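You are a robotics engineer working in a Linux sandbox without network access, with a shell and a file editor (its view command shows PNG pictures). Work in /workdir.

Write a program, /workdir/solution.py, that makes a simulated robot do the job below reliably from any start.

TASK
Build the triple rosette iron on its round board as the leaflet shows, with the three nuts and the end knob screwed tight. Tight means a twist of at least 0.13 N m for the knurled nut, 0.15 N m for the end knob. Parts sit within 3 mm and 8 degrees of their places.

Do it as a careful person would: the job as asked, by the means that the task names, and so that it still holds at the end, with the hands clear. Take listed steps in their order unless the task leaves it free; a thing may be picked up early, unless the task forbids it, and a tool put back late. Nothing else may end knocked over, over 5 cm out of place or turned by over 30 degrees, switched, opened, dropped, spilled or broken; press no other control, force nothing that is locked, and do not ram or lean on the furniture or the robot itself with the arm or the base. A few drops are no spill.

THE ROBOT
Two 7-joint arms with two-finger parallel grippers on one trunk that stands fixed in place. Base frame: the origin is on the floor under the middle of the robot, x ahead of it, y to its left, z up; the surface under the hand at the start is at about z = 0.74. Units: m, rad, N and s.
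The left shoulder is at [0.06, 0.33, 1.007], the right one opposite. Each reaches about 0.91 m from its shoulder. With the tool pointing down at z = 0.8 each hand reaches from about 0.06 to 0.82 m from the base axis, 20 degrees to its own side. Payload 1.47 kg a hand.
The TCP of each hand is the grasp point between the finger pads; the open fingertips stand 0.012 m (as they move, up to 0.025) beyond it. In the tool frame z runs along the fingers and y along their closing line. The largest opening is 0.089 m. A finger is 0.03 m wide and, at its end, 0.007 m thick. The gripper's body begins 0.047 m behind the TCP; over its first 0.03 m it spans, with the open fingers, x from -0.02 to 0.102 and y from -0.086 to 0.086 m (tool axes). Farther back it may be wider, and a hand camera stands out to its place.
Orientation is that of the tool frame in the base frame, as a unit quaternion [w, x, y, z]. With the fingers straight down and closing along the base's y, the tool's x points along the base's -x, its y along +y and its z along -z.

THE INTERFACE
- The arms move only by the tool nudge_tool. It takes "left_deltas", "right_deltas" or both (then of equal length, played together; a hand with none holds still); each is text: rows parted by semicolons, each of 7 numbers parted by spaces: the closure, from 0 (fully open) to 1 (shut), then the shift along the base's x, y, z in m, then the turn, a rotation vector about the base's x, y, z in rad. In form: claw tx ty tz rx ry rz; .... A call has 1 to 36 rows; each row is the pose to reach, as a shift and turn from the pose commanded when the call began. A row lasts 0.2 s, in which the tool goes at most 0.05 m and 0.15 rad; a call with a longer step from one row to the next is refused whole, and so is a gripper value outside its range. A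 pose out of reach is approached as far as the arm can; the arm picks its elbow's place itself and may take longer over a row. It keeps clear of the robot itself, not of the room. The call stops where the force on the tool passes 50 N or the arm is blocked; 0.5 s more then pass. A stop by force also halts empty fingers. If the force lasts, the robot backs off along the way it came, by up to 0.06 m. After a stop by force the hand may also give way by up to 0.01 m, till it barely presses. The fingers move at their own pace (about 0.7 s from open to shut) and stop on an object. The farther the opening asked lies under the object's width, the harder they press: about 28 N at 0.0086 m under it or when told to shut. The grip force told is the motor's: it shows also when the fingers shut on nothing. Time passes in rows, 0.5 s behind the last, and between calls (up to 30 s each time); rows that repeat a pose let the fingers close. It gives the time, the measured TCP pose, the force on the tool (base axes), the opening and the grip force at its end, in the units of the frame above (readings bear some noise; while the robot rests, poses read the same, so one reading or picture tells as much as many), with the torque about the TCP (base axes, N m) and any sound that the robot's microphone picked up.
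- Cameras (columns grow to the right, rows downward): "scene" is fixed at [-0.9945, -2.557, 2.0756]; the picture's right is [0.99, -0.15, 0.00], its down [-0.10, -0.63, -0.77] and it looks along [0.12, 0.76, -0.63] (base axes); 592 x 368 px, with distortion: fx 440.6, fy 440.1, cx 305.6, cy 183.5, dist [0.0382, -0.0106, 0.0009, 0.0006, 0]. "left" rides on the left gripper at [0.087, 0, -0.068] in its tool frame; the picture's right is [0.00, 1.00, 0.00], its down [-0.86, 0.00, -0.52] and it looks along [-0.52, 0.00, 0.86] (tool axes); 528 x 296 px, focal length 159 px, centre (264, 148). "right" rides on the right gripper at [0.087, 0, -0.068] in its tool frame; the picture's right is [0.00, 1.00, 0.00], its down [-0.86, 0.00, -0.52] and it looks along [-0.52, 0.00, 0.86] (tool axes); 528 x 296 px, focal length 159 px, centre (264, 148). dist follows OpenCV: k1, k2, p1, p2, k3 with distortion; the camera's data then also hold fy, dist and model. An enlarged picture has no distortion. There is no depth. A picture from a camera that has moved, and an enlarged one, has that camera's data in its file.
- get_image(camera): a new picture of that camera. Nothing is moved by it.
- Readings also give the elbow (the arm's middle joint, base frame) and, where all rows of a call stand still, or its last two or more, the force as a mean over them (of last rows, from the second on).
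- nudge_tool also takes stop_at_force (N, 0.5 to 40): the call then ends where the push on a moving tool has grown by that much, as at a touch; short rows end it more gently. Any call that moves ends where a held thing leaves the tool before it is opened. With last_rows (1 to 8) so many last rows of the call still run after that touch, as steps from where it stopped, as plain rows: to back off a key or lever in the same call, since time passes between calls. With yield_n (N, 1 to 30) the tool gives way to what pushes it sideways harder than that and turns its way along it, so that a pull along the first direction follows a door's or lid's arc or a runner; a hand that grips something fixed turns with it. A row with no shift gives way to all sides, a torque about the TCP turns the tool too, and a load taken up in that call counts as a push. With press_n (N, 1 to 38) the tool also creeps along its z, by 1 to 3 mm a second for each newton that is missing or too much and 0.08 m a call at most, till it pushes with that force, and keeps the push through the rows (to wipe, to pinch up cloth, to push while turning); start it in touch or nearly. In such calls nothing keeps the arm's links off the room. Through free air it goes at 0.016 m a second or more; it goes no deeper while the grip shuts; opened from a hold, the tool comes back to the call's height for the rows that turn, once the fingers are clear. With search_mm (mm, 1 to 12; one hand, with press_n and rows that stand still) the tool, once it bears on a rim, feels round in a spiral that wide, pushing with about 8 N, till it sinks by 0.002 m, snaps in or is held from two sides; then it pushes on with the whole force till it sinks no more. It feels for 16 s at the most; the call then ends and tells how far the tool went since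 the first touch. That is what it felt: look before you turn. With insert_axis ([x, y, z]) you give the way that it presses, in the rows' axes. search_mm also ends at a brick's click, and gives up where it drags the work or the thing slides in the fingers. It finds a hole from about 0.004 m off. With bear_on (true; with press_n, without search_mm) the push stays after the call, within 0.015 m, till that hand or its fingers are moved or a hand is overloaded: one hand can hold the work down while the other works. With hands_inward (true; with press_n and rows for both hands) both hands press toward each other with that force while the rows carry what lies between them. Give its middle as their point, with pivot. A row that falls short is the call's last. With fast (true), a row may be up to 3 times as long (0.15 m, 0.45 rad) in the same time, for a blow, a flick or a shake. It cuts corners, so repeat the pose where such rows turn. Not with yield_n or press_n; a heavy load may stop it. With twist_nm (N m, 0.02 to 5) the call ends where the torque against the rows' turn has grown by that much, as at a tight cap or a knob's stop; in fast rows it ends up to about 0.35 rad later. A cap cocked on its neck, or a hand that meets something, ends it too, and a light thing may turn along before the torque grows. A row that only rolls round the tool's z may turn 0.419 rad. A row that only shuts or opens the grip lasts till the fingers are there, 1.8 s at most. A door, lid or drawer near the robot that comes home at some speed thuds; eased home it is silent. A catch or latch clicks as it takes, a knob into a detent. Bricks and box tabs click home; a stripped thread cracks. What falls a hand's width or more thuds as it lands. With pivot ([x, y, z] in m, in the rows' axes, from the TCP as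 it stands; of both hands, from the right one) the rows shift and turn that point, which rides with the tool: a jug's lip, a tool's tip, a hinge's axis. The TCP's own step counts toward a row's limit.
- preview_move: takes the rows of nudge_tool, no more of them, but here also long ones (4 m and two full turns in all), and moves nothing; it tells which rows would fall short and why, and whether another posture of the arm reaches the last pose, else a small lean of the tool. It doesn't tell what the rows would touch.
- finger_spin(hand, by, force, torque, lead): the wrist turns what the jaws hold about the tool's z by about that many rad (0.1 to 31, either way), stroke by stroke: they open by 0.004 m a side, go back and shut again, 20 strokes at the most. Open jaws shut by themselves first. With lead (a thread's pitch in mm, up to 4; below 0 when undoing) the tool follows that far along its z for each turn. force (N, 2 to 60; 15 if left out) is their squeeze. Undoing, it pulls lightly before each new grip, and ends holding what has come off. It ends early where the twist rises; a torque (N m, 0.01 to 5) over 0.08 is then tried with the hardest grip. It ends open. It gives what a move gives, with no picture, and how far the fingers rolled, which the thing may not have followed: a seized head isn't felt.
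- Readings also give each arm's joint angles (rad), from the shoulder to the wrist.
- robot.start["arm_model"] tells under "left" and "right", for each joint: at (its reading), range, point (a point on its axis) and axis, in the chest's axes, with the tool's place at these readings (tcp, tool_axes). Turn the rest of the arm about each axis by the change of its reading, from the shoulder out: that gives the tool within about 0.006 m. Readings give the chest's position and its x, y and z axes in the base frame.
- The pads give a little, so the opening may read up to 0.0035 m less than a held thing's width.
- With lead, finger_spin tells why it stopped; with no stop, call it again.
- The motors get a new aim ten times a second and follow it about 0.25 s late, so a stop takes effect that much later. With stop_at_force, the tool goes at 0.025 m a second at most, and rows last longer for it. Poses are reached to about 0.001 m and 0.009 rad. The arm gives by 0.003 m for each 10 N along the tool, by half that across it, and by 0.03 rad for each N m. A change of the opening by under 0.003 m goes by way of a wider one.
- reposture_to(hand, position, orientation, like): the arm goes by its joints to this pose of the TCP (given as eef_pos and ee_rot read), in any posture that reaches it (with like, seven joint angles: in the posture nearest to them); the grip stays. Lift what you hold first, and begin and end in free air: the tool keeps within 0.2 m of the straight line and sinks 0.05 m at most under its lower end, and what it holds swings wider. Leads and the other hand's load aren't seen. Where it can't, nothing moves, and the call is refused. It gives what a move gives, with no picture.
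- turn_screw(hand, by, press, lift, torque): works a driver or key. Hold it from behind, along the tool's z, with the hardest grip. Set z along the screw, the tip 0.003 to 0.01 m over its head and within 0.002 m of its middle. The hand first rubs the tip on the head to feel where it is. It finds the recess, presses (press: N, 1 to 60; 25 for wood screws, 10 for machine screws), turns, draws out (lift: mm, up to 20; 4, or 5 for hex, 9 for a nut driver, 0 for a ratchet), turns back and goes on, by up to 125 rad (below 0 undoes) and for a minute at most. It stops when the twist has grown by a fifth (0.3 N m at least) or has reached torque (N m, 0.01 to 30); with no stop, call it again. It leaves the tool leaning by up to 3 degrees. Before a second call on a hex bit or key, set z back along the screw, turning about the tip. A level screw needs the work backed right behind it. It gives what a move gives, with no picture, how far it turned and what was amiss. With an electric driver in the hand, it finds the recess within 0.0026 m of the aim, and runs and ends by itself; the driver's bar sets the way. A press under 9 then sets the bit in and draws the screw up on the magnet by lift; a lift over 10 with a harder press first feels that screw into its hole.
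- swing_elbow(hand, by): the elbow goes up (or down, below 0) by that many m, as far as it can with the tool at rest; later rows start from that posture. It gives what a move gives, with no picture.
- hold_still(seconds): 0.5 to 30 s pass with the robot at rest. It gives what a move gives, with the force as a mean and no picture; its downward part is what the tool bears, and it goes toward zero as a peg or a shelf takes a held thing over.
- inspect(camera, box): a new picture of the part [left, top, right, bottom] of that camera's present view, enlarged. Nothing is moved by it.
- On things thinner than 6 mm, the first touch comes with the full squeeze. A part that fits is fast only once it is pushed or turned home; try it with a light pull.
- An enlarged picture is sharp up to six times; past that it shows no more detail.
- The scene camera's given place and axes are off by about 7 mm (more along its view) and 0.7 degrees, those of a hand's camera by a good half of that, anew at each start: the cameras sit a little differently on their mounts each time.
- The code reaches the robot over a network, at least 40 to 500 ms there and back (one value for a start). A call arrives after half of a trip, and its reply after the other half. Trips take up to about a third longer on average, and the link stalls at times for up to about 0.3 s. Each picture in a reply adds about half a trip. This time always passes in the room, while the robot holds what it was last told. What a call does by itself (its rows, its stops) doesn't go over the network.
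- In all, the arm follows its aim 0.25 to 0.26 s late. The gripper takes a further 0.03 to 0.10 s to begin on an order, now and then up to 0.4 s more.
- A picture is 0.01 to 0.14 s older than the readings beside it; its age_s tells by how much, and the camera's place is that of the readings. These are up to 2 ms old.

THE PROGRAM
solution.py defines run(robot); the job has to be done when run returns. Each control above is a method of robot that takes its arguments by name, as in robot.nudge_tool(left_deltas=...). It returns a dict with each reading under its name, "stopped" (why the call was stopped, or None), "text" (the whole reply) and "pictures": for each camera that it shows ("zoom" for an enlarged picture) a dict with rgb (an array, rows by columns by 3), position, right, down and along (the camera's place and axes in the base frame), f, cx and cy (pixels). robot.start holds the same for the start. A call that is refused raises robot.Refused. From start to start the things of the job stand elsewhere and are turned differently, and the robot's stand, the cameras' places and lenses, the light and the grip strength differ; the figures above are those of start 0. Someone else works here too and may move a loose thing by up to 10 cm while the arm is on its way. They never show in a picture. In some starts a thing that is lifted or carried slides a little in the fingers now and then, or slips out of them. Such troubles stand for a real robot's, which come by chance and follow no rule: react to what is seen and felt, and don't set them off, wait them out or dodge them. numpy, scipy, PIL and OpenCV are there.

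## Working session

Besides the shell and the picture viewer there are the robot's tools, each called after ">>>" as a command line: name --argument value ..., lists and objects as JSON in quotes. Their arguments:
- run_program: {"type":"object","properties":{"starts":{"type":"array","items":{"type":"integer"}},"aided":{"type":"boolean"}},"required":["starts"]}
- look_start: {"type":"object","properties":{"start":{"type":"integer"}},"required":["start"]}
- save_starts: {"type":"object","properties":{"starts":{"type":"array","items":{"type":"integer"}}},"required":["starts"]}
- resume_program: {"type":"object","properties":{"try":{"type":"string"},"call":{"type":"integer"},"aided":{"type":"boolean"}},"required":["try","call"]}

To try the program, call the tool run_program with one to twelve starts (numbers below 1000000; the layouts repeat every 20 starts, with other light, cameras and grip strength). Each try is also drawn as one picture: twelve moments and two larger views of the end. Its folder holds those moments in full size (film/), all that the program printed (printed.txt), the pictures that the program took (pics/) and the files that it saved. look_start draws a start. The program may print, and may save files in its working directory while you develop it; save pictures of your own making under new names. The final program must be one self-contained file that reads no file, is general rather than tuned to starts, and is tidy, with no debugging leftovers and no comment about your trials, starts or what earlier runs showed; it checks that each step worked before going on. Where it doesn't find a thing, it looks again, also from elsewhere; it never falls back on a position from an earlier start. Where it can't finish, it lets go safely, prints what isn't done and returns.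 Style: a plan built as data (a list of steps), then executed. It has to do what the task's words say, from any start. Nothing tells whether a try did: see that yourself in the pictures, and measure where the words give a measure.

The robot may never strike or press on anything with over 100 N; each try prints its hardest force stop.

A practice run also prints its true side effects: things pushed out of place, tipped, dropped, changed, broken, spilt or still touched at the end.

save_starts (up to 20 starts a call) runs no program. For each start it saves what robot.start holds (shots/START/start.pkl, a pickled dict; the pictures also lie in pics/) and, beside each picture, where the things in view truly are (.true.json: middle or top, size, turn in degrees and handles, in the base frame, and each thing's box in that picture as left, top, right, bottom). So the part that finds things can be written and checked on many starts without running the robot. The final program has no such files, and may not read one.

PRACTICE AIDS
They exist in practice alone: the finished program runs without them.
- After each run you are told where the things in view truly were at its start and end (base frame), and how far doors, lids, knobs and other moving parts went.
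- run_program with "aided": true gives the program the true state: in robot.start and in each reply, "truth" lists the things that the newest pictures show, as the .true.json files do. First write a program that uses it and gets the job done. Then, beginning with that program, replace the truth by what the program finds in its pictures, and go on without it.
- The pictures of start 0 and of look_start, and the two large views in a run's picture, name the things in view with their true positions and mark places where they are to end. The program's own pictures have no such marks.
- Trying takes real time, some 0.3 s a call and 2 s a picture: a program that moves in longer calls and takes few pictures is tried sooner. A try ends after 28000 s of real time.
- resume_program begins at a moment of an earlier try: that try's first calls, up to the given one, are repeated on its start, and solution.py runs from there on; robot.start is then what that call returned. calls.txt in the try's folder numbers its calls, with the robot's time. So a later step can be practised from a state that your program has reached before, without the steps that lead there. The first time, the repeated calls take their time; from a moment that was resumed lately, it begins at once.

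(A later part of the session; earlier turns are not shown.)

```bash
cd /workdir; ls; ls dev; ls dev/src; wc -l dev/src/*.py
```

```text
dev
pics
runs
shots
solution.py
start0
a0.txt
a1.txt
base.py
build.py
c1.py
c2.py
c3.py
cal4.npy
cases.py
chk_survey.py
col.pkl
d1.py
e1.py
ed.py
final.py
fit0.py
fit1.py
fit2.py
fit3.py
fit4.py
fit5.py
g1.py
g1a.txt
g1b.txt
g2.py
g3.py
g4.py
g5.py
g6.py
g7.py
jr.py
k1.py
k10.py
k11.py
k12.py
k13.py
k14.py
k15.py
k2.py
k3.py
k4.py
k5.py
k6.py
k7.py
k8.py
k9.py
m0.png
m1.png
m1.py
m101.png
m108.png
m118.png
m2.png
m2.py
m3.png
m3.py
m4.py
m5.py
m6.py
m7.py
m8.py
maps.py
margins.py
mock.py
mont.py
p0.txt
p1.py
prof.py
rec.py
remap.py
sl.py
src
src_bak1
src_bak2
src_bak3
src_bak4
src_bak5
src_bak6
src_bak7
src_bak8
sum4.py
sum6.py
t.png
t1.py
t2.py
test_detect.py
test_scene.py
tile.py
truepose.pkl
tx.py
util.py
v1.py
v10.py
v11.py
v12.py
v13.py
v14.py
v15.py
v16.py
v17.py
v18.py
v19.py
v2.py
v20.py
v3.py
v4.py
v5.py
v6.py
v7.py
v8.py
v9.py
w1.py
w2.py
w3.py
w4.py
w5.py
10_head.py
20_parts.py
30_view.py
35_track.py
37_locate.py
40_scene.py
50_hand.py
55_strokes.py
60_bench.py
70_job.py
  103 dev/src/10_head.py
  198 dev/src/20_parts.py
   98 dev/src/30_view.py
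  193 dev/src/35_track.py
   74 dev/src/37_locate.py
  173 dev/src/40_scene.py
  236 dev/src/50_hand.py
   55 dev/src/55_strokes.py
  228 dev/src/60_bench.py
  462 dev/src/70_job.py
 1820 total
```

```bash
cd /workdir/dev; cat src/10_head.py src/20_parts.py src/30_view.py
```

```text
"""Assemble the triple rosette iron on its round board.

The hand cameras find the parts and are calibrated on the board's outlines. Each
part is measured before it is gripped, in the fingers, and after it is set down.
Lengths are in m, angles in rad; a pose is a 4 x 4 matrix in the base frame.
"""
import contextlib
import functools
import itertools
from collections import namedtuple
from dataclasses import dataclass, replace

import cv2
import numpy as np
from scipy import ndimage
from scipy.spatial import KDTree
from scipy.spatial.distance import cdist
from scipy.spatial.transform import Rotation

MM = 0.001
TURN = 2 * np.pi


class Trouble(Exception):
    """A step did not work; it may be tried again."""


class GaveUp(Exception):
    """The job cannot be finished."""


class Moved(Exception):
    """A part is no longer where it was seen, or has left the fingers."""

    def __init__(self, part):
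        super().__init__(f"the {part.shape.name} is not where it was")
        self.part = part


# ------------------------------------------------------------------ poses

def make_pose(position=(0, 0, 0), rotvec=(0, 0, 0)):
    pose = np.eye(4)
    pose[:3, :3] = Rotation.from_rotvec(rotvec).as_matrix()
    pose[:3, 3] = position
    return pose


def upright(x=0.0, y=0.0, z=0.0, yaw=0.0):
    return make_pose((x, y, z), (0, 0, yaw))


def tool_pose(position, yaw, lean=0.0):
    """The fingers point down, leaning toward the camera's side by `lean`."""
    return upright(*position, yaw) @ make_pose(rotvec=(0, np.pi + lean, 0))


def shifted(pose, x=0.0, y=0.0, z=0.0):
    return upright(x, y, z) @ pose


def turned(pose, angle, about=None):
    """The pose turned about the vertical through its own origin, or through that of another pose."""
    origin = (pose if about is None else about)[:3, 3]
    return upright(*origin, angle) @ upright(*-origin) @ pose


def inverse(pose):
    return np.linalg.inv(pose)


def apply(pose, points):
    return np.asarray(points) @ pose[:3, :3].T + pose[:3, 3]


def rotvec_between(start, end):
    return Rotation.from_matrix(end[:3, :3] @ start[:3, :3].T).as_rotvec()


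def yaw_of(pose):
    return np.arctan2(-pose[0, 1], pose[1, 1])


def tilt_of(pose):
    return np.arccos(min(1.0, abs(pose[2, 2])))


def wrap(angle, period=TURN):
    return (angle + period / 2) % period - period / 2


def apart(a, b):
    """The level distance between two poses."""
    return np.linalg.norm(a[:2, 3] - b[:2, 3])


def unit(vectors):
    return vectors / (np.linalg.norm(vectors, axis=-1, keepdims=True) + 1e-12)


def direction(angle):
    return np.stack([np.cos(angle), np.sin(angle)], -1)


# ------------------------------------------------------------------ the parts

BOARD_TOP = 0.021
PEG_TOP = 0.029
BOARD_RADIUS = 0.1
SEAT_RADIUS = 0.0542
RIM_HEIGHT = 0.0168
HUB_HEIGHT = 0.024
STUD_HEIGHT = 0.038
ARM_THICKNESS = 0.003
COLLAR_HEIGHT = 0.042
STEM_HEIGHT = 0.144
PITCH = 0.001
NUT_WINDOW = (0.2, 0.86)  # the rod passes between palm and camera at these angles from the tool's x

# An edge is known by the channel (red, green, blue, whiteness, warmth) that falls from its inside to its outside.
RED_RISES, GREEN_RISES = (-1, 0, 0, 0, 0), (0, -1, 0, 0, 0)
WHITE_FALLS, WARMTH_FALLS, ANY_CHANGE = (0, 0, 0, 1, 0), (0, 0, 0, 0, 1), (0, 0, 0, 0, 0)
HUES = {"brass": (0.55, 1.1), "wood": (0.25, 0.58)}  # from 0 for red to 1 for yellow


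def arc(radius, start=0.0, end=TURN, centre=(0, 0)):
    count = max(12, int(abs(end - start) * radius / (2 * MM)))
    return np.array(centre) + radius * direction(np.linspace(start, end, count + 1))


def segment(start, end):
    return np.linspace(start, end, int(np.linalg.norm(np.subtract(end, start)) / (2 * MM)) + 2)


def all_round(curves, count, phase=0.0):
    return [curve @ upright(yaw=phase + k * TURN / count)[:2, :2].T for k in range(count) for curve in curves]


def petals(count, offset, radius):
    """The wall and the spokes of a mould made of round petals."""
    half = np.pi / count
    notch = (offset * np.cos(half) + np.sqrt(radius ** 2 - (offset * np.sin(half)) ** 2)) * direction(half)
    span = 0.88 * np.arctan2(notch[1], notch[0] - offset)
    return (all_round([arc(radius, -span, span, (offset, 0))], count, np.pi / 6),
            all_round([segment(0.008 * direction(half), 0.92 * notch)], count, np.pi / 6))


def heart():
    """The wall and the spokes of the heart; its point lies toward -x."""
    lobe = arc(0.01493, -0.9, 2.295, (0.0075, 0.0129))
    half = [lobe, segment(lobe[-1], (-0.0285, 0.0006))]
    spoke = segment(0.0078 * direction(2.295), 0.018 * direction(2.295))
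    return half + [curve[::-1] * (1, -1) for curve in half], [spoke, spoke * (1, -1), segment((0.008, 0), (0.014, 0))]


def edges(curves, height, look, ridge=0.0):
    """Rows of point, tangent, look and ridge half-width; the inside lies to a curve's left."""
    curves = [curve if curve.shape[1] == 3 else np.column_stack([curve, np.full(len(curve), height)]) for curve in curves]
    starts, ends = np.vstack([curve[:-1] for curve in curves]), np.vstack([curve[1:] for curve in curves])
    return np.column_stack([(starts + ends) / 2, unit(ends - starts), np.tile((*look, ridge), (len(starts), 1))])


def edges_at(rows, pose):
    return np.column_stack([apply(pose, rows[:, :3]), rows[:, 3:6] @ pose[:3, :3].T, rows[:, 6:]])


def rings(*circles):
    """Points on these circles (radius, height)."""
    return np.vstack([edges([arc(radius)], height, ANY_CHANGE)[:, :3] for radius, height in circles])


@dataclass(eq=False)
class Shape:
    """A kind of part, standing on z = 0 with its axis along z."""

    name: str
    material: str
    rows: np.ndarray  # the edges on its upper side
    body: list  # the cylinders (radius, top) around its axis that it fills
    pillars: list = None  # upright columns (x, y, radius, top) that fill it more closely
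    period: float = 0.0  # the turn after which it looks the same; 0 if it is round
    hull: np.ndarray = None  # the points whose hull is its silhouette, if it is known by that
    outline: tuple = ANY_CHANGE  # the look of that silhouette
    core: float = 0.0  # how far round its middle it hides the table at least
    roughness: float = 0.35 * MM  # how far its edges may stray from these
    least_quality: float = 0.65  # the share of its edges that a sighting must show
    hold: float = 0.0  # the height of the fingertips that hold it
    width: float = 0.0  # its width between the fingers
    thread: float = 0.0  # how far above its seat its thread begins
    turning_hold: float = 0.0  # the height of the fingertips that turn it
    stroke: float = 0.0  # how far the wrist turns it at a time
    torque: float = 0.0  # the twist at which it is tight
    askew: float = 0.0  # the tilt up to which it is taken as if it stood upright
    rests: tuple = ()  # the tilts at which it may lie after a fall
    underside: np.ndarray = None  # the edges on its lower side
    crown: np.ndarray = None  # more edges on its upper side, which tell that from the lower one
    barrel: tuple = (0, 0)  # the heights between which the fingers can take it when it lies
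    releases: tuple = ()  # the tilts from which it falls upright, or at least part of the way
    tilt = spin = waist = 0.0  # how it lies, and how high its barrel's middle is then

    def __post_init__(self):
        self.radius = max(radius for radius, _ in self.body)
        self.height = max(top for _, top in self.body)
        self.pillars = self.pillars or [(0, 0, radius, top) for radius, top in self.body]
        self.points = np.vstack([rows[:, :3] for rows in (self.rows, self.underside, self.hull) if rows is not None])
        self.size = np.linalg.norm(self.points - self.points.mean(0), axis=1).max()
        self.kind, self.rest = self, np.eye(4)

    def fallen(self):
        """This kind of part as it is known in any attitude."""
        return replace(self, rows=self.rows if self.crown is None else np.vstack([self.rows, self.crown]),
                       outline=WARMTH_FALLS if self.material in HUES else self.outline,
                       least_quality=self.least_quality * (0.6 if self.hull is None else 1))

    def tilted(self, tilt, spin=0.0):
        """This kind of part, spun about its axis and tilted toward x, with its barrel's middle over the origin."""
        kind = self.kind
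        spun = apply(upright(yaw=spin), kind.points)
        sides = spun[[spun[:, 1].argmin(), spun[:, 1].argmax()]]
        middle = *sides.mean(0)[:2] * (kind.period > 0), np.mean(kind.barrel)
        rest = make_pose(rotvec=(0, tilt, 0)) @ upright(*np.negative(middle), spin)
        points = apply(rest, np.vstack([kind.points, rings(kind.body[-1]) * (0.7, 0.7, 1)]))
        rest = shifted(rest, z=-points[:, 2].min())
        shape = replace(kind.fallen(), rows=edges_at(kind.rows, rest), underside=edges_at(kind.underside, rest),
                        hull=None if kind.hull is None else apply(rest, kind.hull), pillars=None,
                        body=[(np.hypot(*points[:, :2].T).max(), np.ptp(points[:, 2]))],
                        period=TURN * (tilt < np.pi or kind.period > 0), width=np.ptp(sides[:, 1]))
        shape.kind, shape.rest, shape.tilt, shape.spin = kind, rest, tilt, spin
        shape.waist = -points[:, 2].min()
        shape.hold = max(0.003, shape.waist - 0.014)
        return shape

    def edges(self, view, pose):
        """The edges to be expected in this view."""
        facing = unit(apply(inverse(pose @ self.rest), view.camera[:3, 3]))[2]
        face = self.underside if facing < -0.1 and self.underside is not None else self.rows
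        if self.hull is None:
            return face
        pixels = view.project(apply(pose, self.hull)).astype(np.float32)
        corners = self.hull[cv2.convexHull(pixels, clockwise=True, returnPoints=False).ravel()]
        sides = [segment(start, end) for start, end in zip(corners, np.roll(corners, -1, 0))]
        outline = edges(sides, 0, self.outline)
        return np.vstack([face, outline]) if abs(facing) > 0.3 else outline

    def box(self, pose, margin=0.0):
        """Points that bound the part's edges, for framing a picture."""
        top = (self.rows if self.hull is None and not self.tilt else self.points)[:, 2].max()
        return apply(pose, rings((self.radius + margin, 0), (self.radius + margin, top)))


def mould(name, wall, spokes, period):
    rim, hub = edges(wall + spokes, RIM_HEIGHT, WHITE_FALLS, 0.0008), [arc(0.0064)]
    stud = [(0.0064, HUB_HEIGHT), (0.003, STUD_HEIGHT)]
    cells = [(*0.75 * point, 0.25 * np.linalg.norm(point) + MM, RIM_HEIGHT) for point in rim[::4, :2]]
    underside = [edges(wall, 0, WHITE_FALLS, 0.0008), edges(spokes, 0.002, WHITE_FALLS, 0.0008), edges(hub, 0.002, WHITE_FALLS)]
    return Shape(name, "steel", rim, [(0.03, RIM_HEIGHT)] + stud, cells + [(0, 0, *size) for size in stud], period,
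                 core=0.0015, hold=0.026, width=0.006, askew=0.95, rests=(np.pi,), underside=np.vstack(underside),
                 crown=edges(hub, HUB_HEIGHT, WHITE_FALLS), barrel=(0, RIM_HEIGHT), releases=(0.95,))


OUTLINES = [heart(), petals(6, 0.018, 0.01), petals(4, 0.01555, 0.0124)]
HEART = mould("heart mould", *OUTLINES[0], TURN)
FLOWER = mould("flower mould", *OUTLINES[1], TURN / 6)
CLOVER = mould("clover mould", *OUTLINES[2], TURN / 4)
MOULDS = [HEART, FLOWER, CLOVER]

SEATS = [upright(yaw=k * TURN / 3) @ upright(SEAT_RADIUS, 0, BOARD_TOP) for k in range(3)]
MARKS = [edges_at(edges(wall, 0, RED_RISES), seat) for (wall, _), seat in zip(OUTLINES, SEATS)]
PEGS = [[(0.0218, 0), (0.0138, 0.031), (0.0138, -0.031), (-0.0176, 0.017), (-0.0176, -0.017)],
        0.0273 * direction(np.radians([60, 180, 300])), 0.0239 * direction(np.radians([75, 165, 255, 345]))]
BOARD = Shape("board", "beech", np.vstack(MARKS), [(BOARD_RADIUS, PEG_TOP)],
              [(*apply(seat, (*peg, 0))[:2], 0.004, PEG_TOP) for pegs, seat in zip(PEGS, SEATS) for peg in pegs]
              + [(0, 0, BOARD_RADIUS, BOARD_TOP)], TURN, core=0.085, least_quality=0.45)

ARM_SIDES = [segment((0.014, -0.008), (0.058, -0.008)), segment((0.062, -0.004), (0.062, 0.004)),
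             segment((0.058, 0.008), (0.014, 0.008))]
STEM = Shape("stem", "steel", edges(all_round(ARM_SIDES, 3), ARM_THICKNESS, WHITE_FALLS),
             [(0.063, 0.01), (0.008, STEM_HEIGHT)],
             [(*reach * direction(k * TURN / 3), 0.01, ARM_THICKNESS) for k in range(3) for reach in (0.02, 0.037, 0.054)]
             + [(0, 0, 0.006, top) for top in np.linspace(0.024, STEM_HEIGHT, 5)],
             TURN / 3, core=0.006, least_quality=0.7, hold=0.11, width=0.008,
             askew=0.9, underside=edges(all_round(ARM_SIDES, 3), 0, ANY_CHANGE))
NUT = Shape("nut", "brass", edges([arc(0.01115), arc(0.0042)], 0.0147, ANY_CHANGE), [(0.0115, 0.015)],
            hull=rings((0.0066, 0), (0.01125, 0.0052), (0.01125, 0.0145)), roughness=0.5 * MM,
            hold=0.0025, width=0.0225, thread=0.0068, turning_hold=0.007, stroke=NUT_WINDOW[1] - NUT_WINDOW[0], torque=0.13,
            askew=0.45, rests=(0.85, np.pi / 2, np.pi), underside=edges([arc(0.0066)] * 3 + [arc(0.004)], 0, ANY_CHANGE),
            barrel=(0.0052, 0.0145), releases=(0.27, 1.12, 1.84))
GUARD = Shape("heat guard", "brass", edges([arc(0.0098), arc(0.0058)], 0.014, ANY_CHANGE),
              [(0.024, 0.003), (0.01, 0.014)], hull=rings((0.0238, 0.0005), (0.0238, 0.0022)), hold=0.005, width=0.02,
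              askew=0.9, rests=(np.pi,), underside=edges([arc(0.0048)] * 2, 0, ANY_CHANGE),
              barrel=(0, 0.0025), releases=(1.25,))
GRIP = Shape("wooden grip", "wood", edges([arc(0.0115), arc(0.0058)], 0.08, ANY_CHANGE), [(0.014, 0.08)],
             hull=rings((0.0115, 0), (0.0126, 0.0015), (0.014, 0.04), (0.0126, 0.0785), (0.0115, 0.08)),
             least_quality=0.6, hold=0.042, width=0.0275,
             askew=0.6, rests=(np.pi / 2,), underside=edges([arc(0.0115), arc(0.0058)], 0, ANY_CHANGE),
             barrel=(0.039, 0.041), releases=(0.04,))
KNOB = Shape("end knob", "black", edges([arc(0.0095)], 0.021, ANY_CHANGE)[:1], [(0.014, 0.021)],
             hull=rings((0.0137, 0), (0.0137, 0.0158), (0.0095, 0.0208)), outline=GREEN_RISES, roughness=0.7 * MM,
             least_quality=0.72, hold=0.0025, width=0.0275, thread=0.007, turning_hold=0.005, stroke=1.6, torque=0.15,
             askew=0.45, rests=(np.pi / 2, np.pi), underside=edges([arc(0.005)] * 2, 0, ANY_CHANGE),
             barrel=(0, 0.0158), releases=(0.27, 1.84))

# ------------------------------------------------------------------ the gripper

FULL_OPENING = 0.0889
PICTURE_SIZE = np.array([528, 296])
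NOMINAL_MOUNT = make_pose((0.087, 0, -0.068), (0, -0.5434, 0)) @ upright(yaw=np.pi / 2)


def fingertip(opening):
    """How far the fingertips stand beyond the TCP; the fingers swing on links."""
    return np.sqrt(0.055 ** 2 - (0.009 - opening / 2) ** 2) - 0.03


def finger_boxes(opening):
    """Boxes (x, y and z ranges in the tool frame) around fingers, links and palm."""
    half, tip = opening / 2, fingertip(opening)
    boxes = [((-0.022, 0.022), (-0.054, 0.054), (-0.078, -0.044)), ((-0.03, 0.03), (-0.054, 0.054), (-0.1, -0.078))]
    for side in (-1, 1):
        boxes += [((-0.016, 0.016), (side * half, side * (half + 0.008)), (tip - 0.02, tip)),
                  ((-0.017, 0.017), (side * half, side * (half + 0.015)), (tip - 0.06, tip - 0.019)),
                  ((-0.017, 0.017), (side * half, side * (half + 0.026)), (-0.05, tip - 0.039)),
                  ((-0.01, 0.01), (side * 0.03, side * (0.056 + 0.7 * half)), (-0.08, tip - 0.058))]
    return boxes


def filled(boxes, spacing):
    """Points throughout these boxes."""
    return np.array([point for box in boxes for point in itertools.product(
        *(np.linspace(a, b, int(np.ceil(abs(b - a) / step)) + 1) for (a, b), step in zip(box, spacing)))])


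@functools.cache
def gripper_points(opening):
    """Points that fill the fingers, the body with its side box, the camera on its boom, and the wrist."""
    body = [((-0.038, 0.038), (-0.052, 0.052), (-0.16, -0.1)), ((-0.058, -0.03), (-0.025, 0.025), (-0.118, -0.08)),
            ((0.075, 0.105), (-0.022, 0.022), (-0.098, -0.064)), ((0.036, 0.075), (-0.007, 0.007), (-0.12, -0.095))]
    wrist = rings(*[(0.052, z) for z in np.linspace(-0.3, -0.16, 12)])[::6]
    return np.vstack([filled(finger_boxes(opening) + body, (0.011, 0.011, 0.022)), wrist])


# ------------------------------------------------------------------ pictures

class View:
    """A hand camera's picture. Its place follows from the tool's pose and the camera's mount."""

    def __init__(self, picture, hand):
        self.hand, self.tool, self.opening = hand, hand.pose.copy(), hand.opening
        self.rgb = np.asarray(picture["rgb"])
        self.focal, self.centre = picture["f"], np.array([picture["cx"], picture["cy"]])
        smooth = cv2.GaussianBlur(self.rgb.astype(np.float32), (0, 0), 0.7)
        red, green, blue = smooth.transpose(2, 0, 1)
        self.channels = np.dstack([smooth, 1.5 * smooth.min(2) - 0.5 * smooth.max(2),
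                                   np.clip(130 * (red - blue) / (red + blue + 20), 10, 75)])
        self.bare = (green > 1.07 * red + 1) & (green > 1.03 * blue) & (blue > 0.45 * green)
        self.warm = (red - blue > np.minimum(0.3 * green + 4, 30)) & (red > 0.88 * green)
        self.hue = (green - blue) / np.maximum(red - blue, 1)
        light = np.median(green[self.bare] if self.bare.any() else green)
        self.dark = (green < 0.62 * light) & (green < 1.2 * red + 4) & (red < 1.3 * green + 6)
        self.unhidden = np.ones(self.rgb.shape[:2], np.float32)
        for box in finger_boxes(self.opening):
            corners = self.project(apply(self.tool, list(itertools.product(*box))))
            cv2.fillConvexPoly(self.unhidden, cv2.convexHull(corners.clip(-9999, 9999).astype(np.int32)), 0)
        self.unhidden = cv2.erode(self.unhidden, np.ones((9, 9)), borderValue=0)

    @property
    def camera(self):
        return self.tool @ self.hand.mount

    def project(self, points):
        local = apply(inverse(self.camera), points)
        return self.centre + self.focal * local[..., :2] / np.maximum(local[..., 2:], 0.005)

    def point_at(self, pixel, height):
        """Where the ray through a pixel meets the level plane at that height."""
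        ray = self.camera[:3, :3] @ np.append((np.asarray(pixel) - self.centre) / self.focal, 1)
        return self.camera[:3, 3] + ray * (height - self.camera[2, 3]) / ray[2]

    def pixels_per_metre(self, point):
        return self.focal / max(apply(inverse(self.camera), point)[2], 0.02)

    @staticmethod
    def sample(image, pixels, border=cv2.BORDER_REPLICATE):
        image, pixels = np.asarray(image, np.float32), np.asarray(pixels - 0.5, np.float32)
        return cv2.remap(image, pixels, None, cv2.INTER_LINEAR, borderMode=border)

    def covered(self, parts, margin):
        """The pixels on which these parts may lie."""
        mask = np.zeros(self.bare.shape, np.float32)
        for part in parts:
            for x, y, radius, top in part.shape.pillars:
                rim = [(*point, z) for point in arc(radius + margin, centre=(x, y)) for z in (0, top + 0.6 * margin)]
                cv2.fillConvexPoly(mask, cv2.convexHull(self.project(apply(part.pose, rim)).astype(np.int32)), 1)
        return mask

    def shows(self, pixels):
        """Whether a grid of pixels lies in the picture and clear of the fingers."""
        return self.sample(self.unhidden, pixels, cv2.BORDER_CONSTANT) > 0.99
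```

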